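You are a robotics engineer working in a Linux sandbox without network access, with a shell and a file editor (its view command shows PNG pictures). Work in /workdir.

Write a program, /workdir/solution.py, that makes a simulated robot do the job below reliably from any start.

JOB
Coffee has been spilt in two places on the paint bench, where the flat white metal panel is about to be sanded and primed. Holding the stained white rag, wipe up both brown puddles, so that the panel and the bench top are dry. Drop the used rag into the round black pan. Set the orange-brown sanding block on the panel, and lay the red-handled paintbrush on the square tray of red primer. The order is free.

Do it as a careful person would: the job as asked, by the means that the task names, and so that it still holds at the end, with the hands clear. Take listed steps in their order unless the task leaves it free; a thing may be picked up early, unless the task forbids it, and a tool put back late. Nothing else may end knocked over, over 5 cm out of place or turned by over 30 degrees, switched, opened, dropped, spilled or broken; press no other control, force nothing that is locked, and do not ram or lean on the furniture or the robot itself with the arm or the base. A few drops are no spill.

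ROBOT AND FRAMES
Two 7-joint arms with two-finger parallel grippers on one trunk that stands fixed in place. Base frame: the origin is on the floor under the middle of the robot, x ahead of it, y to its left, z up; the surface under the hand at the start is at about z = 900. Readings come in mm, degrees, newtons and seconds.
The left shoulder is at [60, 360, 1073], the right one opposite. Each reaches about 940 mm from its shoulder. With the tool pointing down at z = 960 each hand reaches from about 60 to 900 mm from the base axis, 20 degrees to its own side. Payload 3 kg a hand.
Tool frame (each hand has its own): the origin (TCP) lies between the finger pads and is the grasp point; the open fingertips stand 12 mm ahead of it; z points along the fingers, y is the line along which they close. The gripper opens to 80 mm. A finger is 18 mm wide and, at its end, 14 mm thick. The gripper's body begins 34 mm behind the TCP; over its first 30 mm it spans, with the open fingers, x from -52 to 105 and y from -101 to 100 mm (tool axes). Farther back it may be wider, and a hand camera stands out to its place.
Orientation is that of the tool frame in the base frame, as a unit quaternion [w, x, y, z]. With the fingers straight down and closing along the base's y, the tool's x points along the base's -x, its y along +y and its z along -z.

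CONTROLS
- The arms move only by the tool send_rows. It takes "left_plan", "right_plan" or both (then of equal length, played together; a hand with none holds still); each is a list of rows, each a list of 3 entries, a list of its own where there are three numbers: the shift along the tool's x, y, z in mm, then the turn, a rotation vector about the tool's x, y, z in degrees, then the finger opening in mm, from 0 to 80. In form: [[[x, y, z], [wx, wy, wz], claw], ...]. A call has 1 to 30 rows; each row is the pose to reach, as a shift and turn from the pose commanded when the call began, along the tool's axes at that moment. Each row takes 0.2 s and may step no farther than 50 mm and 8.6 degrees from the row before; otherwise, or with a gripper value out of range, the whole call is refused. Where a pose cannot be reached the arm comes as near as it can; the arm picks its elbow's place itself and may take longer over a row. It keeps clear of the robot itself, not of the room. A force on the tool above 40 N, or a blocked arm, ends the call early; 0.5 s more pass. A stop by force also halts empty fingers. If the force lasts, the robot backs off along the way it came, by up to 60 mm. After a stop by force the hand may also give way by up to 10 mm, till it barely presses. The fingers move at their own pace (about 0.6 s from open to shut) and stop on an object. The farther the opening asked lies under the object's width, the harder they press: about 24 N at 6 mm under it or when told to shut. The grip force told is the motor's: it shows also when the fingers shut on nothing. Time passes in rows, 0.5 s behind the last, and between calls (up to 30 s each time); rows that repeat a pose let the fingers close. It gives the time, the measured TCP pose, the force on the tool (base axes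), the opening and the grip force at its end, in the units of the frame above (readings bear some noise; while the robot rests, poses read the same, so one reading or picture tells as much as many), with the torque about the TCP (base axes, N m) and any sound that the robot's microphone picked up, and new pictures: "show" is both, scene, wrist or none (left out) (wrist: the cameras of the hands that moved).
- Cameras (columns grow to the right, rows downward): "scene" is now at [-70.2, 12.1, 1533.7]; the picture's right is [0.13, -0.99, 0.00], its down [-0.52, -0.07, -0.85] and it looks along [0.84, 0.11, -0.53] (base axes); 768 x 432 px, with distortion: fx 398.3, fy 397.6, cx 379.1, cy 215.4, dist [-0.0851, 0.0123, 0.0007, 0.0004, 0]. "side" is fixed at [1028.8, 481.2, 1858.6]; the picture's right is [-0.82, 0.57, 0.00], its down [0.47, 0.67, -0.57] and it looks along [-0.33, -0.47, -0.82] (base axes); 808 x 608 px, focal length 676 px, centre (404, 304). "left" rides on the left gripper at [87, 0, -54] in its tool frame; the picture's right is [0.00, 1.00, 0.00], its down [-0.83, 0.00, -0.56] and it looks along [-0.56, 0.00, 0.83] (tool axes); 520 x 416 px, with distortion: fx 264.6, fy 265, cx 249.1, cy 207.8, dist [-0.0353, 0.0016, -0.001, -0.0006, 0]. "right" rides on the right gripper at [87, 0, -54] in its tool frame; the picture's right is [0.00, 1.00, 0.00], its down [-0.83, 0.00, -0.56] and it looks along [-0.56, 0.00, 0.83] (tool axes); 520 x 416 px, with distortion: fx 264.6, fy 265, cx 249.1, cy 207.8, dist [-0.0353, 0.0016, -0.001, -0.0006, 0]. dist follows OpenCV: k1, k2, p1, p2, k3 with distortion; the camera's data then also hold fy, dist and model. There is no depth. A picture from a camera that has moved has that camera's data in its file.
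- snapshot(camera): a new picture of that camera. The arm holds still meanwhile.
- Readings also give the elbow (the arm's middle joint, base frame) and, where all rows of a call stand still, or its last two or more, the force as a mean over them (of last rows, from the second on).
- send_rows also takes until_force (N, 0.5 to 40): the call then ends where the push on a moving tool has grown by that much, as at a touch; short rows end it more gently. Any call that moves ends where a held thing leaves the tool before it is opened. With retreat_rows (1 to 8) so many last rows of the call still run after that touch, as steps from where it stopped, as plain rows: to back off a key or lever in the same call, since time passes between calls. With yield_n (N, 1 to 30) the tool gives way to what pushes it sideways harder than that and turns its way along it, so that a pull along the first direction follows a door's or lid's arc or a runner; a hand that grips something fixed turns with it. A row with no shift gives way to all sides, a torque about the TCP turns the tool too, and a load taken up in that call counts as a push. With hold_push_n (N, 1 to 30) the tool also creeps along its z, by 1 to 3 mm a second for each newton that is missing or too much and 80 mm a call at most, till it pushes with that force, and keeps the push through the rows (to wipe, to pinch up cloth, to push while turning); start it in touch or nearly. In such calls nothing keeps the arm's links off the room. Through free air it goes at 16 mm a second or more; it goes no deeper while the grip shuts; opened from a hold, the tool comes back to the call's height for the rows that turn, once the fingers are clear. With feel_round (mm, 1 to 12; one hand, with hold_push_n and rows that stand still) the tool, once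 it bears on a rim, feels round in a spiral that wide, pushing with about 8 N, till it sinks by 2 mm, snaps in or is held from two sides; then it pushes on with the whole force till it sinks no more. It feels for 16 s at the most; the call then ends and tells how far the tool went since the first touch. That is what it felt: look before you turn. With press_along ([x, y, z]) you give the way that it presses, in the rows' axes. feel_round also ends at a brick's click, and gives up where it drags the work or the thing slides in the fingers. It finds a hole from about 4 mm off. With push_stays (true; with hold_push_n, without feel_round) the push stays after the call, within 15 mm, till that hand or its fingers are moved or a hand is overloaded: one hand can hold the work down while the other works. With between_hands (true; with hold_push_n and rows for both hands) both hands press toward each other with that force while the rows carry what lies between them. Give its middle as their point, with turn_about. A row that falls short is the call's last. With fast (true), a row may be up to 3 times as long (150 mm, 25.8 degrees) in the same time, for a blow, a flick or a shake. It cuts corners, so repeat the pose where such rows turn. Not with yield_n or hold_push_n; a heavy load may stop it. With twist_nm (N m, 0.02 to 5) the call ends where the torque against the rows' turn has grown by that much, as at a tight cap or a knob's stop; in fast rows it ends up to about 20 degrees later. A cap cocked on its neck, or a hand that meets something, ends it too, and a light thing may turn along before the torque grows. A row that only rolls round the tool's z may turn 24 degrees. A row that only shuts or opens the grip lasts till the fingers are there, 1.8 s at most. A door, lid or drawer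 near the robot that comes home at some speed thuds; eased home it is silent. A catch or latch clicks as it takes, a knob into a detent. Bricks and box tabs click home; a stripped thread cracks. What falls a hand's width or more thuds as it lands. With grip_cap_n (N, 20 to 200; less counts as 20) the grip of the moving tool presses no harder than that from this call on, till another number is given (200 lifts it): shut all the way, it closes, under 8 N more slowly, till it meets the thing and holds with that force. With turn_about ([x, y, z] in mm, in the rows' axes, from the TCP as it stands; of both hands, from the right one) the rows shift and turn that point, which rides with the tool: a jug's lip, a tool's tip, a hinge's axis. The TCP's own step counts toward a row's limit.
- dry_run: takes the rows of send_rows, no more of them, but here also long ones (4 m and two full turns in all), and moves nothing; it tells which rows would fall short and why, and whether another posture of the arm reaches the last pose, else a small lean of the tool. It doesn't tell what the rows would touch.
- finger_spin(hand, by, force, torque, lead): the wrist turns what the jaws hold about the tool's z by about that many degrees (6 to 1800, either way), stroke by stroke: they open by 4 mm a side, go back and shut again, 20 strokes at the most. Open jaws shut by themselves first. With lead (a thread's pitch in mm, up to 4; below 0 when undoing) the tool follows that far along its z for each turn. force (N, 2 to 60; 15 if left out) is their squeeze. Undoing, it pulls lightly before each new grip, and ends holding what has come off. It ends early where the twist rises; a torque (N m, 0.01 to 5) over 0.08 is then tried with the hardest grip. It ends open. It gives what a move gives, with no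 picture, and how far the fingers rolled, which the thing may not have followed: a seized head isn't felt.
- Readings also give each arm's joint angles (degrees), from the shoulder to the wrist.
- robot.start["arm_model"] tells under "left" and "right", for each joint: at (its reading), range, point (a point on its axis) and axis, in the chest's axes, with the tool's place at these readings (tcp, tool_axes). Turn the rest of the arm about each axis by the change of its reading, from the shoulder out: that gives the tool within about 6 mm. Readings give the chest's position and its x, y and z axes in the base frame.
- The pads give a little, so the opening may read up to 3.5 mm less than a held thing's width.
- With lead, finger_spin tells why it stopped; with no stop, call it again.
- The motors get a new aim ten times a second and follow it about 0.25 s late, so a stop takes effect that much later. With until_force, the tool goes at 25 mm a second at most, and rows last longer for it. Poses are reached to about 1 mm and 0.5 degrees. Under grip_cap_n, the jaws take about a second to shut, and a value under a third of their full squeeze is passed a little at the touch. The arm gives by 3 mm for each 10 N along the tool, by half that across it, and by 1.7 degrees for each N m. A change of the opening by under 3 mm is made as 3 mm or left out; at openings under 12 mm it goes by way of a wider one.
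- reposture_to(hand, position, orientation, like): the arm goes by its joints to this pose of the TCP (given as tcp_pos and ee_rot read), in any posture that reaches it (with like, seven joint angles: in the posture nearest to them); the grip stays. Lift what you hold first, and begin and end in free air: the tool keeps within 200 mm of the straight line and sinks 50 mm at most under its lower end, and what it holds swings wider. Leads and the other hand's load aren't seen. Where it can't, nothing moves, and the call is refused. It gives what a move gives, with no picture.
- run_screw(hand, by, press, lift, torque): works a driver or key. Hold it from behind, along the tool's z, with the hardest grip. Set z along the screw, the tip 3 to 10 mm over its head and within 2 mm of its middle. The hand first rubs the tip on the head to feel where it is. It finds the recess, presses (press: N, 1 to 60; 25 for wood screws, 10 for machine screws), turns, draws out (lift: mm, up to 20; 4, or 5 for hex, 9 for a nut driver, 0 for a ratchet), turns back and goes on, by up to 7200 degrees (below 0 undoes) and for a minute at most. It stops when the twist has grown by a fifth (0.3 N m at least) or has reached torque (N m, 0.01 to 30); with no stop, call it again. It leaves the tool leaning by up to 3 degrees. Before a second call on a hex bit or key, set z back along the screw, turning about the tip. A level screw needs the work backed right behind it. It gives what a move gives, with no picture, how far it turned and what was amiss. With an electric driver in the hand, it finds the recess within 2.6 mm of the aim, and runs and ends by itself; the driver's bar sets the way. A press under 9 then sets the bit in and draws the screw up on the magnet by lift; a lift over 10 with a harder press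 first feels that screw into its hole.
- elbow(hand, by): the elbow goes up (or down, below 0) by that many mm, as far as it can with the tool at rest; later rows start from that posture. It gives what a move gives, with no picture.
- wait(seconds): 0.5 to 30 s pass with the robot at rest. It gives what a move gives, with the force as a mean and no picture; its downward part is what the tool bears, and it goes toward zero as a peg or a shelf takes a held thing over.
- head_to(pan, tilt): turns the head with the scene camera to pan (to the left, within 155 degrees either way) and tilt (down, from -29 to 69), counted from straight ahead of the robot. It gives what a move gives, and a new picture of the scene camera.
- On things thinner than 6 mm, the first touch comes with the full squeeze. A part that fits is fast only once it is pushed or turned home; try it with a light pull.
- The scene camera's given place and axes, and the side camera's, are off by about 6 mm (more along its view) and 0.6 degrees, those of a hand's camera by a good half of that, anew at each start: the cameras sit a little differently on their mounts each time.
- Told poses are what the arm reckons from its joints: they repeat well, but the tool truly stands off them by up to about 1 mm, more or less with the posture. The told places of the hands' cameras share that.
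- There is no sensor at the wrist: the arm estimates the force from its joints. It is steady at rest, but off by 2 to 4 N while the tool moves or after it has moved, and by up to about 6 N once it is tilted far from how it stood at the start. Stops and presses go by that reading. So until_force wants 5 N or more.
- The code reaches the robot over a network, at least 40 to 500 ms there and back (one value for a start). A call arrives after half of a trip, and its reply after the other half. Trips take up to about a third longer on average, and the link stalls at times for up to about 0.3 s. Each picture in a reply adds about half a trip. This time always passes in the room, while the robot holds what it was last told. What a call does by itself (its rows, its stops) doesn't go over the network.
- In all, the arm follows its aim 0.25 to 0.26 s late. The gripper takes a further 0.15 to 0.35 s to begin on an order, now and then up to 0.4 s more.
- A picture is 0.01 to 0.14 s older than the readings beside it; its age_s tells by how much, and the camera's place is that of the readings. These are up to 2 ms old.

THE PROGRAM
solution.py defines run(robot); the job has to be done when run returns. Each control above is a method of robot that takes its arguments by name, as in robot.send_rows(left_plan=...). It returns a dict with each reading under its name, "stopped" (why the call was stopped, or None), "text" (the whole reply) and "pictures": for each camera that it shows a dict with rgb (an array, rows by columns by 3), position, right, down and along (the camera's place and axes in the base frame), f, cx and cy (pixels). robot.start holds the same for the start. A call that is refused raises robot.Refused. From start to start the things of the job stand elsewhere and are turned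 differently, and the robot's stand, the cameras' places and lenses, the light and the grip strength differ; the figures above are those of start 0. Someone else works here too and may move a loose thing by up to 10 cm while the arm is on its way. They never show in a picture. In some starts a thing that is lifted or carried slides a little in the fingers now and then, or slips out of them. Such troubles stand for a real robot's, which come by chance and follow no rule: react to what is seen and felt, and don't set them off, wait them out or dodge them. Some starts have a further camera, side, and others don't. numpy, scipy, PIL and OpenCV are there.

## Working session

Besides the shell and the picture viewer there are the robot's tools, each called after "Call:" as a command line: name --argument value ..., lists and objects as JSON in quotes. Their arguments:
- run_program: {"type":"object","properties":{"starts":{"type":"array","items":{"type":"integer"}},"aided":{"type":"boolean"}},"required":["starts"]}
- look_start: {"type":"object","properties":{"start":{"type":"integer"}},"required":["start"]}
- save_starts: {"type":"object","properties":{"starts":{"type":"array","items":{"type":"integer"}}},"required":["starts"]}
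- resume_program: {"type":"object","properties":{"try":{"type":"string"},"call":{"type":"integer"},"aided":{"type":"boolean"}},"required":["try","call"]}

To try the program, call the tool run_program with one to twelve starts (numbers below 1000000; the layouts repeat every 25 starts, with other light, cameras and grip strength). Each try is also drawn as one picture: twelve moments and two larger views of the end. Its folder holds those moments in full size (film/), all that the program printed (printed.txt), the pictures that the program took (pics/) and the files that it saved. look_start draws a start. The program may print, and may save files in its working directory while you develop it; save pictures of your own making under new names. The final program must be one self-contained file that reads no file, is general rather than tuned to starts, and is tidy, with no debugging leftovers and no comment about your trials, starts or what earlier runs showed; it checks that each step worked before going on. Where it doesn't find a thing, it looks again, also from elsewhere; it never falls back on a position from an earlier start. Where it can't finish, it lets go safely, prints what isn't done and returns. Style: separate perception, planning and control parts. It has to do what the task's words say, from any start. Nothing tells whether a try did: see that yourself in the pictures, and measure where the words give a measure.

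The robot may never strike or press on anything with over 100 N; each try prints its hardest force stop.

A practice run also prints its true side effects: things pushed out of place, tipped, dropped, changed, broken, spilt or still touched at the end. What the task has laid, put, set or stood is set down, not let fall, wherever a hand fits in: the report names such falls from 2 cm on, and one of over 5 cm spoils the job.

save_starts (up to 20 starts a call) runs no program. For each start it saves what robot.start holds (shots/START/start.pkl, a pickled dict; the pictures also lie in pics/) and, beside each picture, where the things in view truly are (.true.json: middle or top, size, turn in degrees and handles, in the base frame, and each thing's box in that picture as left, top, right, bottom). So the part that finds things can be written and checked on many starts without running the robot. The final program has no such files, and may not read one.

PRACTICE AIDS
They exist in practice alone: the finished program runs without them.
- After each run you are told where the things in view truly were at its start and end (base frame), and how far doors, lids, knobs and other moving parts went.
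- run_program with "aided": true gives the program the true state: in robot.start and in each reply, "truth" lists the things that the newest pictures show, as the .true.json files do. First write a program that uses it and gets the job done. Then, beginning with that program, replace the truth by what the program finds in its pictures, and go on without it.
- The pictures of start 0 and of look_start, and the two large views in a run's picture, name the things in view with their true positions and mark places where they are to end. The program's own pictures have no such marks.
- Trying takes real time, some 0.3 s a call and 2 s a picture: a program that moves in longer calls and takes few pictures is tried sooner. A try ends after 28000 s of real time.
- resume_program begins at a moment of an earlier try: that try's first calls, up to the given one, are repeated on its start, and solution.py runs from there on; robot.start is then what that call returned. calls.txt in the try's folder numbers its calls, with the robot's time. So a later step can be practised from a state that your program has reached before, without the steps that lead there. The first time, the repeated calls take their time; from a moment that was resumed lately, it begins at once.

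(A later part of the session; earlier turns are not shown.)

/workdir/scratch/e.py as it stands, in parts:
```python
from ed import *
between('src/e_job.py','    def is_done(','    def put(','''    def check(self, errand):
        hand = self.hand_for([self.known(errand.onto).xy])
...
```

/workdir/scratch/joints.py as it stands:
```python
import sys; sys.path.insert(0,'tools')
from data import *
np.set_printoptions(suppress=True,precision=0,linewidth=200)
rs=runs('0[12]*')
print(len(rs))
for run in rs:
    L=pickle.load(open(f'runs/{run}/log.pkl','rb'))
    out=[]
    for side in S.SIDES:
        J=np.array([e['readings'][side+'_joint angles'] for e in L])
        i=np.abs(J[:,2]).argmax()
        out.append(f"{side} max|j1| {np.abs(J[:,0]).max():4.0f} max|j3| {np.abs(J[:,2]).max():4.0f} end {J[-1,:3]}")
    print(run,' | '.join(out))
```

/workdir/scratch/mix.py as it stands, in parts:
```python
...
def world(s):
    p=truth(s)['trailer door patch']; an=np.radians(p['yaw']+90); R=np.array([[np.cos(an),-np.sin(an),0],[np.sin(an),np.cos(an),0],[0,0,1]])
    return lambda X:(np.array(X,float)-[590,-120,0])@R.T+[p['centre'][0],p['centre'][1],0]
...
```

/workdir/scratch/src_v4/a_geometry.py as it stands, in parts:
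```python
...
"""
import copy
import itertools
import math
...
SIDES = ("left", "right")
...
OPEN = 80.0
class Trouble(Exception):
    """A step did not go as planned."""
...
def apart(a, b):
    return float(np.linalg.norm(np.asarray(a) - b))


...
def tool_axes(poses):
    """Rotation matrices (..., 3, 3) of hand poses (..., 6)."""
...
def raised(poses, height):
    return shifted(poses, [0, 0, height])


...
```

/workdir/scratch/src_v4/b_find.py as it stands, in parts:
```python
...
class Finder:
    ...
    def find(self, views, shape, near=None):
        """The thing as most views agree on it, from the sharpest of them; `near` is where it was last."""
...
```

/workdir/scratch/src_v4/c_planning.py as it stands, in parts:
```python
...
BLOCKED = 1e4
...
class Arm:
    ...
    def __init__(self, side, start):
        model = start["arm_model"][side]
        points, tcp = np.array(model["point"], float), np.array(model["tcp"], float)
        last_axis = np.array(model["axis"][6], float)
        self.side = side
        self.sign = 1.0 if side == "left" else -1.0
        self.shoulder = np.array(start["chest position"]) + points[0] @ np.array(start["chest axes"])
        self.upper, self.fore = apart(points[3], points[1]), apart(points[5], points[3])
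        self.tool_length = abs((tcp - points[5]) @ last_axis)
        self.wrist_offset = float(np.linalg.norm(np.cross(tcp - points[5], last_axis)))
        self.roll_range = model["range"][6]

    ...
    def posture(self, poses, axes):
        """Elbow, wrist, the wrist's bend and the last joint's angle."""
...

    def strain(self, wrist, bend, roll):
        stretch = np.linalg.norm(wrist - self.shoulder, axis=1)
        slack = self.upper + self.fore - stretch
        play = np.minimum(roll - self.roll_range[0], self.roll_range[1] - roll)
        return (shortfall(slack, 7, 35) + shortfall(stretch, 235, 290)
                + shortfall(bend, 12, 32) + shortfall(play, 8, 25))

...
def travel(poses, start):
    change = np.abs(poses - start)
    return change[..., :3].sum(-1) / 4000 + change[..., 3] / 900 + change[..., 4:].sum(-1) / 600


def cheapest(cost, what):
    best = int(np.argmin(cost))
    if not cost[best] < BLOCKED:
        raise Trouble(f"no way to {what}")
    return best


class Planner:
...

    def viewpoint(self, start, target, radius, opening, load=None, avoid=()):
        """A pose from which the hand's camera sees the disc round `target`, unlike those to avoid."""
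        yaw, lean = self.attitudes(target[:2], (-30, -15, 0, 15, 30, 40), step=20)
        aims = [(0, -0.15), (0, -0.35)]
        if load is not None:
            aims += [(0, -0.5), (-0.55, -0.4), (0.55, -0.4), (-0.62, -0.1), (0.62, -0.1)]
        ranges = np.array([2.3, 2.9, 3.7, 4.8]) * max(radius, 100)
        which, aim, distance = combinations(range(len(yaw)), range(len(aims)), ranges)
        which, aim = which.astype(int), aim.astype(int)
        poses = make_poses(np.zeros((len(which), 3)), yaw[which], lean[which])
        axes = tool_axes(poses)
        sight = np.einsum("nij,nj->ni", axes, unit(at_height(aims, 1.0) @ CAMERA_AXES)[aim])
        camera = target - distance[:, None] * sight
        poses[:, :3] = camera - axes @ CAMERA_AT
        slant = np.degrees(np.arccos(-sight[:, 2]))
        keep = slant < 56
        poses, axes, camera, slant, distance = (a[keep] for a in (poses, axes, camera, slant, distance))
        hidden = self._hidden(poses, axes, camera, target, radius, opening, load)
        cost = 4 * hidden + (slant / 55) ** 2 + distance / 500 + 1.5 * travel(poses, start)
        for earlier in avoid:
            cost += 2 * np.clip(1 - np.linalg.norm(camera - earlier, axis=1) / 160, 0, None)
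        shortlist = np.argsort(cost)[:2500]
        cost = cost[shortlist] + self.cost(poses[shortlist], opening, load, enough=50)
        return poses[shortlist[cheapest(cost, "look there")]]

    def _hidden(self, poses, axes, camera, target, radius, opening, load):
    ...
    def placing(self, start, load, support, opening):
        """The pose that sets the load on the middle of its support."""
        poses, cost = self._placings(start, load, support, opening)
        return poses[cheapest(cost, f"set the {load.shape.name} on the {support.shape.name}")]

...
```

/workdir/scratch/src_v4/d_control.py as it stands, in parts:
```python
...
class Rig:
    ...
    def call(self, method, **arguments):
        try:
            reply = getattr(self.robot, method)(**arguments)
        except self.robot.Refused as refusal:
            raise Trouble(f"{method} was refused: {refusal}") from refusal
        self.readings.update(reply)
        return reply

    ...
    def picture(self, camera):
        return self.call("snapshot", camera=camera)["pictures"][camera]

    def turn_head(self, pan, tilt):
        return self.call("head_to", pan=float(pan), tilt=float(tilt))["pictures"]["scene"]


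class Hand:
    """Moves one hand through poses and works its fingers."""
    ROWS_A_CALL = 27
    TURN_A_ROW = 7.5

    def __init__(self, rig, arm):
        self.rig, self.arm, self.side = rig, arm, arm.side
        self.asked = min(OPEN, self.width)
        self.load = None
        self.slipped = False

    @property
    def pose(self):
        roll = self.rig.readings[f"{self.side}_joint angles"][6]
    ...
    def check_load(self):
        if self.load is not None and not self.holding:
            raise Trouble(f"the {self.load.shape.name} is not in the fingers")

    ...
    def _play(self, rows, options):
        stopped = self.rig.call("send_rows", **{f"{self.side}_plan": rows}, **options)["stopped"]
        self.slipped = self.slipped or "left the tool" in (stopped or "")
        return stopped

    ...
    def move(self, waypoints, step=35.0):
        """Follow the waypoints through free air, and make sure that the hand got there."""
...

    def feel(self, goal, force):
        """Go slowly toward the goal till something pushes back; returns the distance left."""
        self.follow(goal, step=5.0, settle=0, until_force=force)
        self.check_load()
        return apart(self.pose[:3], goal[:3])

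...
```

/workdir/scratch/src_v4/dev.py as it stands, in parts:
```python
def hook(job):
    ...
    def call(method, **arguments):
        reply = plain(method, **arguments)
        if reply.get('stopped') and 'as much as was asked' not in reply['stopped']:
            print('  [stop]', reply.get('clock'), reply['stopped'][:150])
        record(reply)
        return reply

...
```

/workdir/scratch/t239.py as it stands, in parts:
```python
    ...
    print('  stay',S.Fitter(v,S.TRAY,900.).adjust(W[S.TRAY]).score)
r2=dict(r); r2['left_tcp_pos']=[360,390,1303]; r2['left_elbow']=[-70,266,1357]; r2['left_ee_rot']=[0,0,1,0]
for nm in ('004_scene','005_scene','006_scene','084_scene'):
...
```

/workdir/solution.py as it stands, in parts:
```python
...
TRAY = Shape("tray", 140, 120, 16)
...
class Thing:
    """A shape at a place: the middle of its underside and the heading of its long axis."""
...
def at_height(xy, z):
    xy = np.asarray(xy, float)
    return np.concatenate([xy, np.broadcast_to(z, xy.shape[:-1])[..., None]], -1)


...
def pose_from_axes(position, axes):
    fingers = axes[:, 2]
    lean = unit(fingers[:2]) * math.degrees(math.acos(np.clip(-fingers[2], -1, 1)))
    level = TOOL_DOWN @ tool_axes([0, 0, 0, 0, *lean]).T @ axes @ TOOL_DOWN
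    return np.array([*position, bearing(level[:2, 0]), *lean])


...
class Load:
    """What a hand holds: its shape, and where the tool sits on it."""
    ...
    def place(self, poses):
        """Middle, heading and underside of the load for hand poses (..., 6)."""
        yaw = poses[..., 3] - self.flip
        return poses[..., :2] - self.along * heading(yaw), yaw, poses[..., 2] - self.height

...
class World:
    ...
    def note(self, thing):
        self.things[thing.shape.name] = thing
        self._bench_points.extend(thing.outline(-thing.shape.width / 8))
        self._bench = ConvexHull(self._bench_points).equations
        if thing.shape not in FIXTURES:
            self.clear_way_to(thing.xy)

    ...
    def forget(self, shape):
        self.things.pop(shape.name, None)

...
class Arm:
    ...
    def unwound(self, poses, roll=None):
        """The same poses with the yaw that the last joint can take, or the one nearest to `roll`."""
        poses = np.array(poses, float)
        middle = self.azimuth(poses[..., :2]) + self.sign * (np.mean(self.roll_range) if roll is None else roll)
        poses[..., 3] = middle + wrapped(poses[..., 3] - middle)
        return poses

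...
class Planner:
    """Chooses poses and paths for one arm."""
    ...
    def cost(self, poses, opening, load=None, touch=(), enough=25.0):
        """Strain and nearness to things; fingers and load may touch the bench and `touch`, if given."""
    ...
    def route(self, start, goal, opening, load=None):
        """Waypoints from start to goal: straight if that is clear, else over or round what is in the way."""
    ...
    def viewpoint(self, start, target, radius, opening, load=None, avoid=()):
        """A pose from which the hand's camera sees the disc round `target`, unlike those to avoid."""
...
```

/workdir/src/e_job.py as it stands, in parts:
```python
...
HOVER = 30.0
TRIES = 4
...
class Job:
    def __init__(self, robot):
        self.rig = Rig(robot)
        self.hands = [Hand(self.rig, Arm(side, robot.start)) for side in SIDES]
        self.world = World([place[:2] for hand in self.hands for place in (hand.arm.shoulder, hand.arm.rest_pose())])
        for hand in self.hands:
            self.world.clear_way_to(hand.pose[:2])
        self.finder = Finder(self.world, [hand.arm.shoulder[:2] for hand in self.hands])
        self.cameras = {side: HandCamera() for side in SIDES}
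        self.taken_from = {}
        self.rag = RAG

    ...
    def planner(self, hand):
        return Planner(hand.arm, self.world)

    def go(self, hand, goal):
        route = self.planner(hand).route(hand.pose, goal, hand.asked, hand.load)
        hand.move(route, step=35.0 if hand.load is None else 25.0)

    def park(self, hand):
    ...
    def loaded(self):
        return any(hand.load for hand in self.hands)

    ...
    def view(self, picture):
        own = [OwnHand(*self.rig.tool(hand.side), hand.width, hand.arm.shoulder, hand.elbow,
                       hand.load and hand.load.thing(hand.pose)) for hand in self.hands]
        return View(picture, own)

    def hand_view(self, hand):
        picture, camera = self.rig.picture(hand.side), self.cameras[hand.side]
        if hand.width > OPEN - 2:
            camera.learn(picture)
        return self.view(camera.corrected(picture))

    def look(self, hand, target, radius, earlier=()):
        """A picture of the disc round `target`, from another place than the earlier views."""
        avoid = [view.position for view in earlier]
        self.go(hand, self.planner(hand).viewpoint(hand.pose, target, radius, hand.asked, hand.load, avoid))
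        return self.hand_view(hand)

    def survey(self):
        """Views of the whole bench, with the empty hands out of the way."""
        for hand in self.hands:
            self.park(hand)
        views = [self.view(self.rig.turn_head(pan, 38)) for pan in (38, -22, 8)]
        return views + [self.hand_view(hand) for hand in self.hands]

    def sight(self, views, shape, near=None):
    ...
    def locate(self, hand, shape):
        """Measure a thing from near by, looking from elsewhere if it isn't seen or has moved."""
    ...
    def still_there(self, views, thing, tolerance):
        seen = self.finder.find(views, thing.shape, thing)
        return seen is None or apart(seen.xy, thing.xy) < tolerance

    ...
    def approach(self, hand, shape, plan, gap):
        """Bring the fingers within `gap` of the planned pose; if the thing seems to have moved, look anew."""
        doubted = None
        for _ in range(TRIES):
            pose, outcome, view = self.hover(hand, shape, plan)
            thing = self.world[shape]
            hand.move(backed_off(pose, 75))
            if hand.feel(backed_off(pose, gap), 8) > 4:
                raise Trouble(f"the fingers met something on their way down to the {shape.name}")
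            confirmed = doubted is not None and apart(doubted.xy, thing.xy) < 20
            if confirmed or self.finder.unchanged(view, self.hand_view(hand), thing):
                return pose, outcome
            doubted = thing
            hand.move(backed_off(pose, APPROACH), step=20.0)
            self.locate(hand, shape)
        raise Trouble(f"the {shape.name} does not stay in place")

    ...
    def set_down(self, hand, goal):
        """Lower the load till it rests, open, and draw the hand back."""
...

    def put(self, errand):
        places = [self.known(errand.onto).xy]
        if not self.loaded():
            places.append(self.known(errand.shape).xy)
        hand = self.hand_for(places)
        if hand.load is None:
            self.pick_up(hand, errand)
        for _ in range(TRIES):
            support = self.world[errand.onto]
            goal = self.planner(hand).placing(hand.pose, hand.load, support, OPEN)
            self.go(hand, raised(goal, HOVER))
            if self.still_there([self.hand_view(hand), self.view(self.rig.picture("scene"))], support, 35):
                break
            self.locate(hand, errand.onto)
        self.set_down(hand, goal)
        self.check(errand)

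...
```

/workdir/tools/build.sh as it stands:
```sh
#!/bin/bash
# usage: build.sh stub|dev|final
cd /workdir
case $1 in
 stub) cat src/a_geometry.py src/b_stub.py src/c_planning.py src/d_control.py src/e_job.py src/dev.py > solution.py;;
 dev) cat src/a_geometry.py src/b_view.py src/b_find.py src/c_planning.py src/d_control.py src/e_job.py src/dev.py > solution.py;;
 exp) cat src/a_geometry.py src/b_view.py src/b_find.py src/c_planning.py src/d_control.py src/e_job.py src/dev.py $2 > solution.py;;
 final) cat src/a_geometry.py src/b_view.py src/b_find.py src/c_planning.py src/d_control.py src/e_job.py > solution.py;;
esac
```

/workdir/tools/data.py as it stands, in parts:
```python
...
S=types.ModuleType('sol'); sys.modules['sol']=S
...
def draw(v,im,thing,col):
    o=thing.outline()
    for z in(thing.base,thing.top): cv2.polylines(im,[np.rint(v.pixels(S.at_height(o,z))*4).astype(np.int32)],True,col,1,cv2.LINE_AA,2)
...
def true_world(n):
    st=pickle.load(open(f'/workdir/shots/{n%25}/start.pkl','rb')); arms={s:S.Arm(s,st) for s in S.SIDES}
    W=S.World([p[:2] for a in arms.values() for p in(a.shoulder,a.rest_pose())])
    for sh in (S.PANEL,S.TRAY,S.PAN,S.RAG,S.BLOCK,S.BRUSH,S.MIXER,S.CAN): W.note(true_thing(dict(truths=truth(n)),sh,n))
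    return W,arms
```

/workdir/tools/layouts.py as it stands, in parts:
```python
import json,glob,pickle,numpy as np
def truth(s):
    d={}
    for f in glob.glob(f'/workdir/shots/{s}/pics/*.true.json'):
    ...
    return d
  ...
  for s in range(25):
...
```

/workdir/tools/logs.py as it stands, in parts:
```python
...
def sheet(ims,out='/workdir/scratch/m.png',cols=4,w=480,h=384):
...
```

```bash
cd /workdir; cat > src/exp11.py <<'EOF'


def run(robot):
    np.set_printoptions(suppress=True, precision=1)
    job = Job(robot)
    rig = job.rig

    def show(tag, side):
        r = rig.readings
        hand = job.hands[SIDES.index(side)]
        pose = hand.pose[None]
        print(tag, r['clock'], side, r[side + '_tcp_pos'], r[side + '_joint angles'], r[side + '_elbow'],
              hand.arm.posture(pose, tool_axes(pose))[0][0], r.get('stopped'))

    for side in SIDES:
        show('start', side)
        try:
            reply = rig.call('elbow', hand=side, by=300)
            print([l for l in reply['text'].split('\n') if 'elbow' in l or 'short' in l])
        except Trouble as t:
            print(t)
        show('elbow', side)
    hand = job.hands[0]
    if abs(rig.readings['left_joint angles'][2]) > 60 and hand.width > 70:
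        p = np.array([*(hand.arm.shoulder + [380, -130, 250]), 0, 0, 0])
        hand.move(p)
        show('moved', 'left')
        try:
            reply = rig.call('reposture_to', hand='left', position=rig.readings['left_tcp_pos'], orientation=rig.readings['left_ee_rot'],
                             like=robot.start['arm_model']['left']['at'] if False else [10, -10, 0, 100, 0, 90, 15])
            print(reply['text'][-400:])
        except Trouble as t:
            print(t)
        show('reposture', 'left')
EOF
tools/build.sh exp src/exp11.py
```

```text
(no output)
```

Call:
resume_program --try "033_start239" --call 137

```text
start 239: the program ran to its end; ended at 393 s after 2 calls; force stops 0; side effects: none; picture: runs/036_start239/film.png
truly, at the start (base frame, mm): shop rag middle [721.0, -369.0, 901.0], its own corners [[698.0, -246.0, 901.0], [599.0, -391.0, 901.0], [743.0, -487.0, 903.0], [843.0, -349.0, 901.0]], 100% lying open; oil drain pan middle [537.0, -269.0, 930.0], turned 45.0 degrees; sanding block middle [912.0, 240.0, 915.0], turned -78.0 degrees; trailer door patch middle [544.0, -7.0, 906.0], turned -135.0 degrees; paint brush middle [668.0, 158.0, 908.0], turned -65.0 degrees; primer tray middle [841.0, 120.0, 908.0], turned 45.0 degrees
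truly, at the end (base frame, mm): shop rag middle [534.0, -279.0, 924.0], its own corners [[484.0, -280.0, 905.0], [546.0, -316.0, 905.0], [550.0, -300.0, 906.0], [470.0, -248.0, 905.0]], 29% lying open; oil drain pan middle [537.0, -269.0, 930.0], turned 45.0 degrees; sanding block middle [545.0, -4.0, 927.0], turned -135.0 degrees; trailer door patch middle [544.0, -7.0, 906.0], turned -135.0 degrees; paint brush middle [670.0, 158.0, 908.0], turned -65.0 degrees; primer tray middle [841.0, 120.0, 908.0], turned 45.0 degrees
truly, parts that move: spray gun trigger turns from 0 (shut) to 22 (open) degrees: -0 at the start, -0 to -0 on the way, -0 at the end; paint mixer timer dial turns from 0 (shut) to 180 (open) degrees: 0 at the start, 0 to 0 on the way, 0 at the end; paint mixer lid turns from 0 (shut) to 100 (open) degrees: -0 at the start, -0 to -0 on the way, -0 at the end; paint bench buckle drawer slides from 0 (shut) to 359 (open) mm: 0 at the start, 0 to 0 on the way, 0 at the end
start 389.1 left [361.5, 389.2, 1304.4] [65.5, -59.6, -31.8, 118.9, -29.7, 113.3, 35.1] [1.0, 594.2, 1293.1] [ -88.6  345.9 1363.3] None
['left_elbow: [-88.0, 412.9, 1359.1]', 'right_elbow: [-70.9, -266.9, 1356.9]']
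elbow 391.4 left [361.5, 389.0, 1304.4] [14.0, -43.1, -11.1, 121.6, -7.6, 100.7, 4.2] [-88.0, 412.9, 1359.1] [ -88.6  345.8 1363.3] None
start 391.4 right [360.8, -389.3, 1302.5] [-28.7, -43.6, 13.1, 121.7, 9.0, 101.2, -17.4] [-70.9, -266.9, 1356.9] [ -88.2 -345.3 1363.3] None
['left_elbow: [-88.1, 414.2, 1359.2]', 'right_elbow: [-85.0, -319.2, 1362.9]']
elbow 392.8 right [360.9, -389.2, 1302.4] [-13.3, -42.0, 4.5, 122.0, 3.0, 100.2, -9.4] [-85.0, -319.2, 1362.9] [ -88.2 -345.4 1363.4] None
```

Call:
resume_program --try "033_start239" --call 211

```text
start 239: the program ran to its end; ended at 583 s after 2 calls; force stops 0; side effects: none; picture: runs/037_start239/film.png
truly, at the start (base frame, mm): shop rag middle [721.0, -369.0, 901.0], its own corners [[698.0, -246.0, 901.0], [599.0, -391.0, 901.0], [743.0, -487.0, 903.0], [843.0, -349.0, 901.0]], 100% lying open; oil drain pan middle [537.0, -269.0, 930.0], turned 45.0 degrees; sanding block middle [912.0, 240.0, 915.0], turned -78.0 degrees; trailer door patch middle [544.0, -7.0, 906.0], turned -135.0 degrees; paint brush middle [668.0, 158.0, 908.0], turned -65.0 degrees; primer tray middle [841.0, 120.0, 908.0], turned 45.0 degrees
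truly, at the end (base frame, mm): shop rag middle [534.0, -279.0, 924.0], its own corners [[484.0, -280.0, 905.0], [546.0, -316.0, 905.0], [550.0, -300.0, 906.0], [470.0, -248.0, 905.0]], 29% lying open; oil drain pan middle [537.0, -269.0, 930.0], turned 45.0 degrees; sanding block middle [545.0, -4.0, 927.0], turned -135.0 degrees; trailer door patch middle [544.0, -7.0, 906.0], turned -135.0 degrees; paint brush middle [674.0, 161.0, 908.0], turned -63.0 degrees; primer tray middle [841.0, 120.0, 908.0], turned 45.0 degrees
truly, parts that move: spray gun trigger turns from 0 (shut) to 22 (open) degrees: -0 at the start, -0 to -0 on the way, -0 at the end; paint mixer timer dial turns from 0 (shut) to 180 (open) degrees: 0 at the start, 0 to 0 on the way, 0 at the end; paint mixer lid turns from 0 (shut) to 100 (open) degrees: -0 at the start, -0 to -0 on the way, -0 at the end
start 578.9 left [360.4, 391.8, 1301.0] [94.8, -77.1, -31.5, 116.1, -41.9, 130.2, 56.7] [127.0, 648.2, 1212.1] [ -90.1  343.8 1362.4] None
['left_elbow: [-91.0, 410.0, 1358.1]', 'right_elbow: [-58.9, -238.1, 1351.9]']
elbow 581.8 left [360.3, 391.8, 1301.0] [12.7, -43.4, -10.7, 122.4, -7.3, 100.3, 3.4] [-91.0, 410.0, 1358.1] [ -90.2  343.8 1362.3] None
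start 581.8 right [361.3, -390.5, 1302.4] [-37.3, -45.1, 17.4, 121.6, 12.6, 102.0, -22.3] [-58.9, -238.1, 1351.9] [ -88.5 -344.6 1363.2] None
['left_elbow: [-91.0, 410.0, 1358.1]', 'right_elbow: [-69.0, -262.9, 1357.0]']
elbow 583.1 right [361.3, -390.5, 1302.3] [-29.9, -43.7, 13.5, 121.8, 9.5, 101.1, -18.2] [-69.0, -262.9, 1357.0] [ -88.5 -344.6 1363.2] None
```

```bash
cd /workdir; cp scratch/final_v5.py solution.py; export OMP_NUM_THREADS=1; cat > scratch/t239b.py <<'EOF'
import sys,json; sys.path.insert(0,'tools')
from data import *
np.set_printoptions(suppress=True,precision=1,linewidth=200)
W,arms=true_world(14); W.forget(S.BRUSH); W.note(S.Thing(S.HEAP,W[S.PAN].xy))
arm=arms['left']; P=S.Planner(arm,W)
r=pickle.load(open('runs/034_start239/state.pkl','rb'))['start']
w,x,y,z=r['left_ee_rot']; pose=arm.unwound(S.pose_from_axes(np.array(r['left_tcp_pos']),Rot.from_quat([x,y,z,w]).as_matrix()),r['left_joint angles'][6])
load=S.Load(S.BRUSH,14.5,20,-7.5,180)
print(pose, load.place(pose))
t=W[S.TRAY]
g=P.viewpoint(pose,S.at_height(t.xy,t.top),S.TRAY.radius+15,0,load)
print(g,P.cost([pose,g],0,load,enough=35), load.place(g))
s=np.linspace(pose,g,12); print(P.cost(s,0,load,enough=35)); print(P.cost(s,0,None,enough=35))
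try: print(P.route(pose,g,0,load))
except S.Trouble as e: print(e)
EOF
python3 scratch/t239b.py
```

```text
[ 823.8  120.6  962.3 -180.     7.6    0. ] (array([803.8, 120.6]), np.float64(-360.0), np.float64(947.8))
[ 654.1   94.9  981.7 -226.1   38.2  -11.8] [1.  1.4] (array([640.2, 109.3]), np.float64(-406.0848451749838), np.float64(967.1567653108627))
[    1.      1.      1.      1.1     1.1     1.2     1.4     1.8 10116.2 12022.9     1.7     1.4]
[    0.1     0.      0.      0.      0.      0.      0.2     0.6 10116.2 12022.9     1.      0.6]
no way to get there
```

```bash
cd /workdir; export OMP_NUM_THREADS=1; cp -r src scratch/src_v5; cat tools/ed.py; python3 - <<'EOF'
def sub(path, old, new):
    s = open(path).read()
    assert s.count(old) == 1, (path, old, s.count(old))
    open(path, 'w').write(s.replace(old, new))

sub('src/c_planning.py', '''    def viewpoint(self, start, target, radius, opening, load=None, avoid=()):
        """A pose from which the hand's camera sees the disc round `target`, unlike those to avoid."""
''', '''    def route_to_view(self, start, target, radius, opening, load=None, avoid=()):
        """A route to the best pose from which the hand's camera sees the disc round `target`."""
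        poses, cost = self._viewpoints(start, target, radius, opening, load, avoid)
        for _ in range(8):
            goal = poses[cheapest(cost, "look there")]
            try:
                return self.route(start, goal, opening, load)
            except Trouble:
                cost[travel(poses, goal) < 0.08] = BLOCKED
        raise Trouble("no way to look there")

    def _viewpoints(self, start, target, radius, opening, load, avoid):
        """Poses that show the disc, and their cost, which rises near the camera places to avoid."""
''')
sub('src/c_planning.py', '''        cost = cost[shortlist] + self.cost(poses[shortlist], opening, load, enough=50)
        return poses[shortlist[cheapest(cost, "look there")]]
''', '''        return poses[shortlist], cost[shortlist] + self.cost(poses[shortlist], opening, load, enough=50)
''')
sub('src/c_planning.py', '''    def strain(self, wrist, bend, roll):
''', '''    def elbow_at(self, pose):
        return self.posture(pose[None], tool_axes(pose[None]))[0][0]

    def strain(self, wrist, bend, roll):
''')

sub('src/d_control.py', '''    TURN_A_ROW = 7.5
''', '''    TURN_A_ROW = 7.5
    ELBOW_PLAY = 110.0
''')
sub('src/d_control.py', '''        stopped = self.rig.call("send_rows", **{f"{self.side}_plan": rows}, **options)["stopped"]
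        self.slipped''', '''        return self._order("send_rows", **{f"{self.side}_plan": rows}, **options)

    def _order(self, method, **arguments):
        stopped = self.rig.call(method, **arguments)["stopped"]
        self.slipped''')
sub('src/d_control.py', '''    def feel(self, goal, force):
''', '''    def take_route(self, route):
        self.move(route, step=35.0 if self.load is None else 25.0)
        self.raise_elbow()
        self.check_load()

    def raise_elbow(self):
        """The elbow drifts sideways and down as the arm moves about; bring it back to where the plans have it."""
        if apart(self.elbow, self.arm.elbow_at(self.pose)) > self.ELBOW_PLAY:
            with contextlib.suppress(Trouble):
                self._order("elbow", hand=self.side, by=300)

    def feel(self, goal, force):
''')
sub('src/a_geometry.py', 'import copy\n', 'import contextlib\nimport copy\n')

sub('src/e_job.py', '''        route = self.planner(hand).route(hand.pose, goal, hand.asked, hand.load)
        hand.move(route, step=35.0 if hand.load is None else 25.0)
''', '''        hand.take_route(self.planner(hand).route(hand.pose, goal, hand.asked, hand.load))
''')
sub('src/e_job.py', '''        self.go(hand, self.planner(hand).viewpoint(hand.pose, target, radius, hand.asked, hand.load, avoid))
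''', '''        hand.take_route(self.planner(hand).route_to_view(hand.pose, target, radius, hand.asked, hand.load, avoid))
''')
sub('src/e_job.py', '''        self.taken_from = {}
''', '''        self.overview = []
        self.taken_from = {}
''')
sub('src/e_job.py', '''        views = [self.view(self.rig.turn_head(pan, 38)) for pan in (38, -22, 8)]
''', '''        views = [self.view(self.rig.turn_head(pan, 38)) for pan in (38, -22, 8)]
        self.overview = views[-1:]
''')
sub('src/e_job.py', '''    def put(self, errand):
''', '''    def support_stays(self, hand, support):
        """Whether it is where it was measured, or where the head's camera, which is less exact, showed it before."""
        views = [self.hand_view(hand), self.view(self.rig.picture("scene"))]
        return (self.still_there(views, support, 35)
                or self.still_there(views, self.finder.find(self.overview, support.shape, support) or support, 35))

    def carry(self, hand, onto):
        """Bring the load over its support, measuring that anew if it seems to have moved; returns the goal."""
        confirmed = False
        for _ in range(TRIES):
            support = self.world[onto]
            goal = self.planner(hand).placing(hand.pose, hand.load, support, OPEN)
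            self.go(hand, raised(goal, HOVER))
            if confirmed or self.support_stays(hand, support):
                return goal
            confirmed = apart(self.locate(hand, onto).xy, support.xy) < 20
        raise Trouble(f"the {onto.name} does not stay in place")

    def put(self, errand):
''')
sub('src/e_job.py', '''        for _ in range(TRIES):
            support = self.world[errand.onto]
            goal = self.planner(hand).placing(hand.pose, hand.load, support, OPEN)
            self.go(hand, raised(goal, HOVER))
            if self.still_there([self.hand_view(hand), self.view(self.rig.picture("scene"))], support, 35):
                break
            self.locate(hand, errand.onto)
        self.set_down(hand, goal)
''', '''        self.set_down(hand, self.carry(hand, errand.onto))
''')
sub('src/e_job.py', '''            if hand.load is None:
                hand.asked = OPEN

    def let_go''', '''            if hand.load is None:
                hand.asked = OPEN
            hand.raise_elbow()

    def let_go''')
EOF
sed -i 's/load=S.Load(S.BRUSH,14.5,20,-7.5,180)/load=S.Load(S.BRUSH,14.5,20,-7.5,0)/' scratch/t239b.py
python3 - <<'EOF'
s=open('/workdir/scratch/t239b.py').read().split("g=P.viewpoint")[0]
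s+='''
import time; t0=time.time()
print(np.array(P.route_to_view(pose,S.at_height(t.xy,t.top),S.TRAY.radius+15,0,load)),time.time()-t0)
'''
open('/workdir/scratch/t239b.py','w').write(s)
EOF
python3 scratch/t239b.py; grep -rn "viewpoint(" src scratch/mc*.py tools | head
```

```text
def edit(p,*pairs):
    s=open('/workdir/'+p).read()
    for a,b in pairs:
        assert s.count(a)==1,(p,a,s.count(a))
        s=s.replace(a,b)
    open('/workdir/'+p,'w').write(s)
def between(p,start,end,new):
    s=open('/workdir/'+p).read(); assert s.count(start)==1,(start,s.count(start))
    a=s.index(start); b=s.index(end,a+1) if end else len(s)
    open('/workdir/'+p,'w').write(s[:a]+new+s[b:])
[ 823.8  120.6  962.3 -180.     7.6    0. ] (array([843.8, 120.6]), np.float64(-180.00000000000003), np.float64(947.8))
[[ 805.   178.1  987.2 -173.    18.1   -4.4]
 [ 761.3  312.2 1045.3 -166.1   28.7   -8.8]] 0.8183486461639404
src/e_job_stub.py:33:        self.go(hand, self.planner(hand).viewpoint(hand.pose, target, radius, hand.asked, hand.load, avoid))
```

```bash
cd /workdir; export OMP_NUM_THREADS=1; python3 - <<'EOF'
s=open('src/dev.py').read()
s=s.replace('''        reply = plain(method, **arguments)
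''','''        before = rig.readings.get(arguments.get('hand', '') + '_joint angles')
        reply = plain(method, **arguments)
        if method == 'elbow':
            print('  [elbow]', reply.get('clock'), arguments['hand'][0], before[:3], reply[arguments['hand'] + '_joint angles'][:3], 'held' * job.loaded())
''')
open('src/dev.py','w').write(s)
EOF
tools/build.sh dev
```

```text
(no output)
```

Call:
run_program --starts '[239,64,59,55,62,63]'

```text
start 239: the program ran to its end; ended at 443 s after 151 calls; force stops 0; side effects: none; picture: runs/038_start239/film.png
truly, at the start (base frame, mm): shop rag middle [721.0, -369.0, 901.0], its own corners [[698.0, -246.0, 901.0], [599.0, -391.0, 901.0], [743.0, -487.0, 903.0], [843.0, -349.0, 901.0]], 100% lying open; oil drain pan middle [537.0, -269.0, 930.0], turned 45.0 degrees; sanding block middle [912.0, 240.0, 915.0], turned -78.0 degrees; trailer door patch middle [544.0, -7.0, 906.0], turned -135.0 degrees; paint brush middle [668.0, 158.0, 908.0], turned -65.0 degrees; primer tray middle [841.0, 120.0, 908.0], turned 45.0 degrees
truly, at the end (base frame, mm): shop rag middle [535.0, -285.0, 924.0], its own corners [[476.0, -275.0, 905.0], [539.0, -309.0, 905.0], [575.0, -280.0, 905.0], [470.0, -268.0, 905.0]], 32% lying open; oil drain pan middle [537.0, -269.0, 930.0], turned 45.0 degrees; sanding block middle [546.0, -8.0, 927.0], turned -135.0 degrees; trailer door patch middle [544.0, -7.0, 906.0], turned -135.0 degrees; paint brush middle [848.0, 119.0, 923.0], turned 166.0 degrees; primer tray middle [841.0, 120.0, 908.0], turned 45.0 degrees
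truly, parts that move: spray gun trigger turns from 0 (shut) to 22 (open) degrees: -0 at the start, -0 to -0 on the way, -0 at the end; paint mixer lid turns from 0 (shut) to 100 (open) degrees: -0 at the start, -0 to -0 on the way, -0 at the end; paint mixer timer dial turns from 0 (shut) to 180 (open) degrees: 0 at the start, 0 to 0 on the way, 0 at the end; paint bench buckle drawer slides from 0 (shut) to 359 (open) mm: 0 at the start, 0 to 0 on the way, 0 at the end
  [elbow] 384.8 l [-38.7, -45.8, 18.1] [-32.5, -44.3, 14.9] 
UNDONE [] 442.6

start 64: the program ran to its end; ended at 470 s after 157 calls; force stops 0; side effects: none; picture: runs/038_start64/film.png
truly, at the start (base frame, mm): shop rag middle [721.0, -369.0, 901.0], its own corners [[698.0, -245.0, 901.0], [599.0, -391.0, 901.0], [743.0, -487.0, 903.0], [843.0, -349.0, 901.0]], 100% lying open; oil drain pan middle [537.0, -269.0, 930.0], turned 45.0 degrees; sanding block middle [911.0, 240.0, 915.0], turned -78.0 degrees; trailer door patch middle [544.0, -7.0, 906.0], turned -135.0 degrees; paint brush middle [668.0, 158.0, 908.0], turned -65.0 degrees; primer tray middle [841.0, 120.0, 908.0], turned 45.0 degrees
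truly, at the end (base frame, mm): shop rag middle [536.0, -276.0, 923.0], its own corners [[493.0, -289.0, 905.0], [544.0, -314.0, 905.0], [551.0, -253.0, 905.0], [475.0, -274.0, 905.0]], 30% lying open; oil drain pan middle [537.0, -269.0, 930.0], turned 45.0 degrees; sanding block middle [543.0, -7.0, 927.0], turned -135.0 degrees; trailer door patch middle [544.0, -7.0, 906.0], turned -135.0 degrees; paint brush middle [846.0, 121.0, 923.0], turned 178.0 degrees; primer tray middle [841.0, 120.0, 908.0], turned 45.0 degrees
truly, parts that move: spray gun trigger turns from 0 (shut) to 22 (open) degrees: -0 at the start, -0 to -0 on the way, -0 at the end; paint mixer lid turns from 0 (shut) to 100 (open) degrees: -0 at the start, -0 to -0 on the way, -0 at the end; paint mixer timer dial turns from 0 (shut) to 180 (open) degrees: 0 at the start, 0 to 0 on the way, 0 at the end; paint bench buckle drawer slides from 0 (shut) to 359 (open) mm: 0 at the start, 0 to 0 on the way, 0 at the end
Setback: the fingers met something on their way down to the paintbrush
UNDONE [] 470.1

start 59: the program ran to its end; ended at 354 s after 144 calls; force stops 0; side effects: none; picture: runs/038_start59/film.png
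truly, at the start (base frame, mm): shop rag middle [721.0, -298.0, 901.0], its own corners [[698.0, -175.0, 901.0], [599.0, -320.0, 901.0], [743.0, -417.0, 903.0], [843.0, -278.0, 901.0]], 100% lying open; oil drain pan middle [537.0, -198.0, 930.0], turned 45.0 degrees; sanding block middle [926.0, 493.0, 915.0], turned 28.0 degrees; trailer door patch middle [544.0, 64.0, 906.0], turned -135.0 degrees; paint brush middle [689.0, 295.0, 908.0], turned -67.0 degrees; primer tray middle [841.0, 191.0, 908.0], turned 45.0 degrees
truly, at the end (base frame, mm): shop rag middle [538.0, -173.0, 922.0], its own corners [[475.0, -218.0, 905.0], [590.0, -170.0, 905.0], [544.0, -159.0, 905.0], [462.0, -173.0, 914.0]], 31% lying open; oil drain pan middle [537.0, -198.0, 930.0], turned 45.0 degrees; sanding block middle [550.0, 57.0, 927.0], turned 45.0 degrees; trailer door patch middle [544.0, 64.0, 906.0], turned -135.0 degrees; paint brush middle [846.0, 192.0, 923.0], turned -150.0 degrees; primer tray middle [841.0, 191.0, 908.0], turned 45.0 degrees
truly, parts that move: spray gun trigger turns from 0 (shut) to 22 (open) degrees: -0 at the start, -0 to -0 on the way, -0 at the end; paint mixer lid turns from 0 (shut) to 100 (open) degrees: -0 at the start, -0 to -0 on the way, -0 at the end; paint mixer timer dial turns from 0 (shut) to 180 (open) degrees: 0 at the start, 0 to 0 on the way, 0 at the end; paint bench buckle drawer slides from 0 (shut) to 359 (open) mm: 0 at the start, 0 to 0 on the way, 0 at the end
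  [stop] 227.5 stopped in row 7 (left hand): the held thing left the tool; the commanded pose is now the measured one
Setback: the paintbrush is not in the fingers
UNDONE [] 353.6

start 55: the program ran to its end; ended at 321 s after 126 calls; force stops 0; side effects: none; picture: runs/038_start55/film.png
truly, at the start (base frame, mm): shop rag middle [756.0, -263.0, 901.0], its own corners [[734.0, -139.0, 901.0], [634.0, -285.0, 901.0], [779.0, -381.0, 903.0], [878.0, -243.0, 901.0]], 100% lying open; oil drain pan middle [573.0, -163.0, 930.0], turned 45.0 degrees; sanding block middle [895.0, 375.0, 915.0], turned -116.0 degrees; trailer door patch middle [580.0, 99.0, 906.0], turned -135.0 degrees; paint brush middle [716.0, 397.0, 908.0], turned -143.0 degrees; primer tray middle [877.0, 226.0, 908.0], turned 45.0 degrees
truly, at the end (base frame, mm): shop rag middle [572.0, -174.0, 919.0], its own corners [[503.0, -191.0, 905.0], [564.0, -195.0, 905.0], [639.0, -139.0, 916.0], [575.0, -114.0, 905.0]], 32% lying open; oil drain pan middle [573.0, -163.0, 930.0], turned 45.0 degrees; sanding block middle [584.0, 97.0, 927.0], turned -135.0 degrees; trailer door patch middle [580.0, 99.0, 906.0], turned -135.0 degrees; paint brush middle [880.0, 225.0, 923.0], turned -164.0 degrees; primer tray middle [877.0, 226.0, 908.0], turned 45.0 degrees
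truly, parts that move: spray gun trigger turns from 0 (shut) to 22 (open) degrees: -0 at the start, -0 to -0 on the way, -0 at the end; paint mixer timer dial turns from 0 (shut) to 180 (open) degrees: 0 at the start, 0 to 0 on the way, 0 at the end; paint mixer lid turns from 0 (shut) to 100 (open) degrees: -0 at the start, -0 to -0 on the way, -0 at the end
  [elbow] 291.4 l [69.8, -32.2, -39.9] [53.1, -27.1, -25.7] 
UNDONE [] 320.8

start 62: the program ran to its end; ended at 422 s after 166 calls; force stops 0; side effects: none; picture: runs/038_start62/film.png
truly, at the start (base frame, mm): shop rag middle [756.0, -333.0, 901.0], its own corners [[734.0, -210.0, 901.0], [634.0, -356.0, 901.0], [779.0, -452.0, 903.0], [878.0, -314.0, 901.0]], 100% lying open; oil drain pan middle [573.0, -233.0, 930.0], turned 45.0 degrees; sanding block middle [904.0, 485.0, 915.0], turned 94.0 degrees; trailer door patch middle [580.0, 28.0, 906.0], turned -135.0 degrees; paint brush middle [721.0, 237.0, 908.0], turned -89.0 degrees; primer tray middle [877.0, 155.0, 908.0], turned 45.0 degrees
truly, at the end (base frame, mm): shop rag middle [566.0, -251.0, 926.0], its own corners [[532.0, -250.0, 905.0], [602.0, -270.0, 905.0], [608.0, -255.0, 905.0], [523.0, -245.0, 905.0]], 26% lying open; oil drain pan middle [573.0, -233.0, 930.0], turned 45.0 degrees; sanding block middle [580.0, 32.0, 927.0], turned 45.0 degrees; trailer door patch middle [580.0, 28.0, 906.0], turned -135.0 degrees; paint brush middle [884.0, 156.0, 923.0], turned 179.0 degrees; primer tray middle [877.0, 155.0, 908.0], turned 45.0 degrees
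truly, parts that move: spray gun trigger turns from 0 (shut) to 22 (open) degrees: -0 at the start, -0 to -0 on the way, -0 at the end; paint mixer timer dial turns from 0 (shut) to 180 (open) degrees: 0 at the start, 0 to 0 on the way, 0 at the end; paint mixer lid turns from 0 (shut) to 100 (open) degrees: -0 at the start, -0 to -0 on the way, -0 at the end; paint bench buckle drawer slides from 0 (shut) to 359 (open) mm: 0 at the start, 0 to 0 on the way, 0 at the end; paint bench disc drawer slides from 0 (shut) to 359 (open) mm: 0 at the start, 0 to 0 on the way, 0 at the end
  [elbow] 198.0 r [-48.4, -48.5, 22.5] [-29.8, -44.3, 13.3] 
  [changed] sanding block 274.4
UNDONE [] 421.5

start 63: the program ran to its end; ended at 348 s after 127 calls; force stops 0; side effects: none; picture: runs/038_start63/film.png
truly, at the start (base frame, mm): shop rag middle [721.0, -227.0, 901.0], its own corners [[698.0, -104.0, 901.0], [599.0, -250.0, 901.0], [743.0, -346.0, 903.0], [843.0, -207.0, 901.0]], 100% lying open; oil drain pan middle [537.0, -127.0, 930.0], turned 45.0 degrees; sanding block middle [902.0, 500.0, 915.0], turned -145.0 degrees; trailer door patch middle [544.0, 134.0, 906.0], turned -135.0 degrees; paint brush middle [708.0, 329.0, 908.0], turned -140.0 degrees; primer tray middle [841.0, 262.0, 908.0], turned 45.0 degrees
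truly, at the end (base frame, mm): shop rag middle [527.0, -134.0, 923.0], its own corners [[456.0, -146.0, 905.0], [505.0, -142.0, 905.0], [579.0, -143.0, 905.0], [527.0, -97.0, 905.0]], 27% lying open; oil drain pan middle [537.0, -127.0, 930.0], turned 45.0 degrees; sanding block middle [548.0, 140.0, 927.0], turned -135.0 degrees; trailer door patch middle [544.0, 134.0, 906.0], turned -135.0 degrees; paint brush middle [844.0, 263.0, 923.0], turned -135.0 degrees; primer tray middle [841.0, 262.0, 908.0], turned 45.0 degrees
truly, parts that move: spray gun trigger turns from 0 (shut) to 22 (open) degrees: -0 at the start, -0 to -0 on the way, -0 at the end; paint mixer lid turns from 0 (shut) to 100 (open) degrees: -0 at the start, -0 to -0 on the way, -0 at the end; paint mixer timer dial turns from 0 (shut) to 180 (open) degrees: 0 at the start, 0 to 0 on the way, 0 at the end; paint bench buckle drawer slides from 0 (shut) to 359 (open) mm: 0 at the start, 0 to 0 on the way, 0 at the end
UNDONE [] 347.9
```

```bash
cd /workdir; export OMP_NUM_THREADS=1; tools/build.sh final; cp solution.py scratch/final_v6.py; sed -i "s/runs('0\[12\]\*')/runs(sys.argv[1])/" scratch/joints.py; python3 scratch/joints.py '038*'; cat > scratch/t64.py <<'EOF'
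import sys; sys.path.insert(0,'tools')
from data import *
L=pickle.load(open('runs/038_start64/log.pkl','rb'))
for i,e in enumerate(L):
    r=e['readings']
    if 'pick_up' in e['tag'] or 'put' in e['tag']: print(i,r['clock'],e['cam'],e['tag'][-50:],r['left_tcp_pos'],r['left_ft_force'],r['left_joint angles'])
EOF
python3 scratch/t64.py | head -24; sed -n 78,112p runs/038_start64/calls.txt | tr '\n' ';'
```

```text
6
038_start239 left max|j1|   37 max|j3|   43 end [-31. -44.  14.] | right max|j1|   32 max|j3|   52 end [-1. 33. 51.]
038_start55 left max|j1|   65 max|j3|   32 end [ 58.  -6. -31.] | right max|j1|   23 max|j3|   31 end [-23. -43.  10.]
038_start59 left max|j1|   55 max|j3|   31 end [ 55.  -7. -23.] | right max|j1|   33 max|j3|   18 end [-23. -43.  10.]
038_start62 left max|j1|   58 max|j3|   39 end [ 55.  -1. -23.] | right max|j1|   30 max|j3|   40 end [-29. -44.  13.]
038_start63 left max|j1|   38 max|j3|   19 end [  9. -16.  15.] | right max|j1|   36 max|j3|   31 end [-36. -45.  17.]
038_start64 left max|j1|   33 max|j3|   39 end [ 11. -43.  -9.] | right max|j1|   31 max|j3|   54 end [-2. 33. 52.]
26 235.6 left run_errands/put/pick_up/locate:tray [826.6, 133.3, 1083.4] [-1.7, 1.3, 0.4] [19.0, 40.6, -4.3, 61.4, 3.7, 63.1, -151.4]
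27 238.9 left run_errands/put/pick_up/locate:paintbrush [654.6, 164.0, 1130.8] [-1.4, -0.5, -1.3] [22.0, 3.6, -3.8, 109.5, 0.1, 51.9, -169.7]
28 249.2 left s/put/pick_up/approach:paintbrush/hover:paintbrush [682.4, 127.0, 1015.0] [-1.6, -1.5, 0.1] [32.5, 27.0, -13.0, 88.9, 0.4, 70.1, -44.5]
29 268.4 left run_errands/put/pick_up/locate:tray [819.5, 137.6, 1082.5] [-1.9, 0.0, 0.4] [15.5, 38.3, 1.2, 65.2, -0.7, 61.7, -149.3]
30 272.6 left run_errands/put/pick_up/locate:paintbrush [656.1, 167.5, 1131.1] [-1.6, 0.8, -0.1] [12.1, 3.6, 5.9, 109.6, -0.1, 51.8, -169.7]
31 283.0 left s/put/pick_up/approach:paintbrush/hover:paintbrush [690.3, 155.8, 1014.4] [-0.9, 0.4, -0.2] [23.7, 25.9, -5.3, 90.0, -3.0, 69.4, -43.9]
32 289.8 left run_errands/put/pick_up/approach:paintbrush [685.7, 164.2, 915.3] [-0.6, -0.4, 0.6] [24.5, 31.2, -6.9, 97.2, -2.2, 56.9, -44.1]
33 300.9 left run_errands/put/carry/support_stays [820.2, 119.9, 961.1] [-1.2, -0.1, 0.1] [9.7, 51.0, 14.1, 59.9, -14.8, 63.5, -156.5]
34 300.9 scene run_errands/put/carry/support_stays [820.2, 119.9, 961.1] [-1.2, -0.1, 0.1] [9.7, 51.0, 14.1, 59.9, -14.8, 63.5, -156.5]
35 311.6 left run_errands/put/check/locate:tray [817.9, 130.4, 1083.5] [-0.8, 0.7, -1.2] [5.3, 39.4, 18.0, 65.1, -13.3, 62.1, -163.5]
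36 316.7 left run_errands/put/check/locate:paintbrush [775.6, 149.0, 1135.5] [-1.9, 0.5, 1.4] [-1.0, 20.0, 19.9, 93.9, -10.0, 37.5, -163.9]
37 323.3 left run_errands/put/pick_up/locate:panel [488.8, 54.4, 1186.3] [-1.7, 1.6, 0.6] [7.6, -23.8, 25.5, 134.1, 18.8, 38.5, -183.5]
38 330.8 left run_errands/put/pick_up/measure_obstacles [714.5, 312.6, 1487.7] [-1.8, 2.0, 1.2] [-22.6, 9.6, 31.2, 60.3, -3.7, 71.4, -31.5]
39 337.1 left run_errands/put/pick_up/locate:sanding block [843.8, 253.8, 1069.0] [-1.0, 2.0, 0.4] [-22.9, 36.9, 39.1, 84.8, -34.3, 37.7, -150.6]
40 349.1 left _nearer/approach:sanding block/hover:sanding block [872.5, 244.9, 1040.4] [-0.4, -0.7, 1.2] [5.7, 42.1, 3.5, 67.8, -3.0, 48.4, 62.5]
41 355.6 left nds/put/pick_up/draw_nearer/approach:sanding block [904.0, 238.8, 959.8] [-1.5, 1.8, 0.6] [6.4, 55.1, 3.0, 57.0, -3.1, 45.8, 61.9]
42 372.3 left run_errands/put/pick_up/locate:sanding block [793.1, 330.3, 1078.0] [-0.8, 1.5, -0.3] [5.7, 25.0, -4.0, 87.5, 1.7, 52.3, 91.0]
43 375.8 left pick_up/approach:sanding block/hover:sanding block [830.7, 356.6, 1016.5] [-1.6, 0.5, 0.0] [0.3, 46.4, -3.2, 57.4, 10.0, 75.4, 97.3]
44 382.3 left run_errands/put/pick_up/approach:sanding block [833.7, 343.5, 917.2] [-2.0, 0.5, 0.1] [1.5, 50.9, -3.0, 64.1, 10.7, 63.7, 96.8]
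45 393.8 left run_errands/put/carry/support_stays [542.1, -7.3, 959.3] [-1.0, -0.8, -0.6] [21.0, 18.2, 15.5, 112.2, 3.6, 51.4, 78.1]
46 393.8 scene run_errands/put/carry/support_stays [542.1, -7.3, 959.3] [-1.0, -0.8, -0.6] [21.0, 18.2, 15.5, 112.2, 3.6, 51.4, 78.1]
47 415.4 right run_errands/put/check/locate:panel [359.3, 388.0, 1303.6] [-1.3, -0.2, -0.5] [14.2, -43.3, -10.9, 121.9, -7.7, 101.1, 5.0]
48 418.9 right run_errands/put/check/locate:sanding block [359.2, 388.0, 1303.6] [-2.3, 0.2, -0.1] [14.2, -43.3, -10.9, 121.9, -7.7, 101.1, 5.0]
78 249.2 s send_rows;79 249.7 s snapshot;80 251.9 s send_rows;81 255.8 s send_rows;82 257.6 s send_rows;83 260.4 s send_rows;84 262.1 s send_rows;85 268.4 s send_rows;86 268.9 s snapshot;87 272.6 s send_rows;88 273.0 s snapshot;89 281.0 s send_rows;90 283.0 s send_rows;91 283.5 s snapshot;92 285.6 s send_rows;93 289.8 s send_rows;94 290.3 s snapshot;95 293.4 s send_rows;96 295.5 s send_rows;97 300.9 s send_rows;98 301.4 s snapshot;99 302.1 s snapshot;100 305.4 s send_rows;101 307.5 s send_rows;102 309.9 s send_rows;103 311.6 s send_rows;104 312.0 s snapshot;105 316.7 s send_rows;106 317.1 s snapshot;107 323.3 s send_rows;108 323.8 s snapshot;109 330.8 s send_rows;110 331.2 s snapshot;111 337.1 s send_rows;112 337.5 s snapshot;
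```

```bash
cd /workdir; export OMP_NUM_THREADS=1; cat > scratch/t64b.py <<'EOF'
import sys; sys.path.insert(0,'tools')
from data import *
np.set_printoptions(suppress=True,precision=1)
L=pickle.load(open('runs/038_start64/log.pkl','rb'))
ims=[]
for i in (27,28,29,30,31,32):
    e=L[i]; v=view(e); im=v.rgb[...,::-1].copy()
    w=L[i+1]['world'].get('paintbrush')
    if w:
        t=S.Thing(**dict(w,shape=S.BRUSH)); draw(v,im,t,(0,255,0)); print(i,t.xy,round(t.yaw,1),t.base)
    draw(v,im,S.Thing(S.BRUSH,np.array([668.,158]),-65.),(255,255,0))
    ims.append((im,str(i)))
sheet(ims)
EOF
python3 scratch/t64b.py
```

```text
27 [668.1 156.8] -65.1 900.0
28 [669.1 153.8] -64.6 900.0
29 [669.1 153.8] -64.6 900.0
30 [676.1 185.8] -64.1 900.0
31 [678.1 181.8] -64.1 900.0
```

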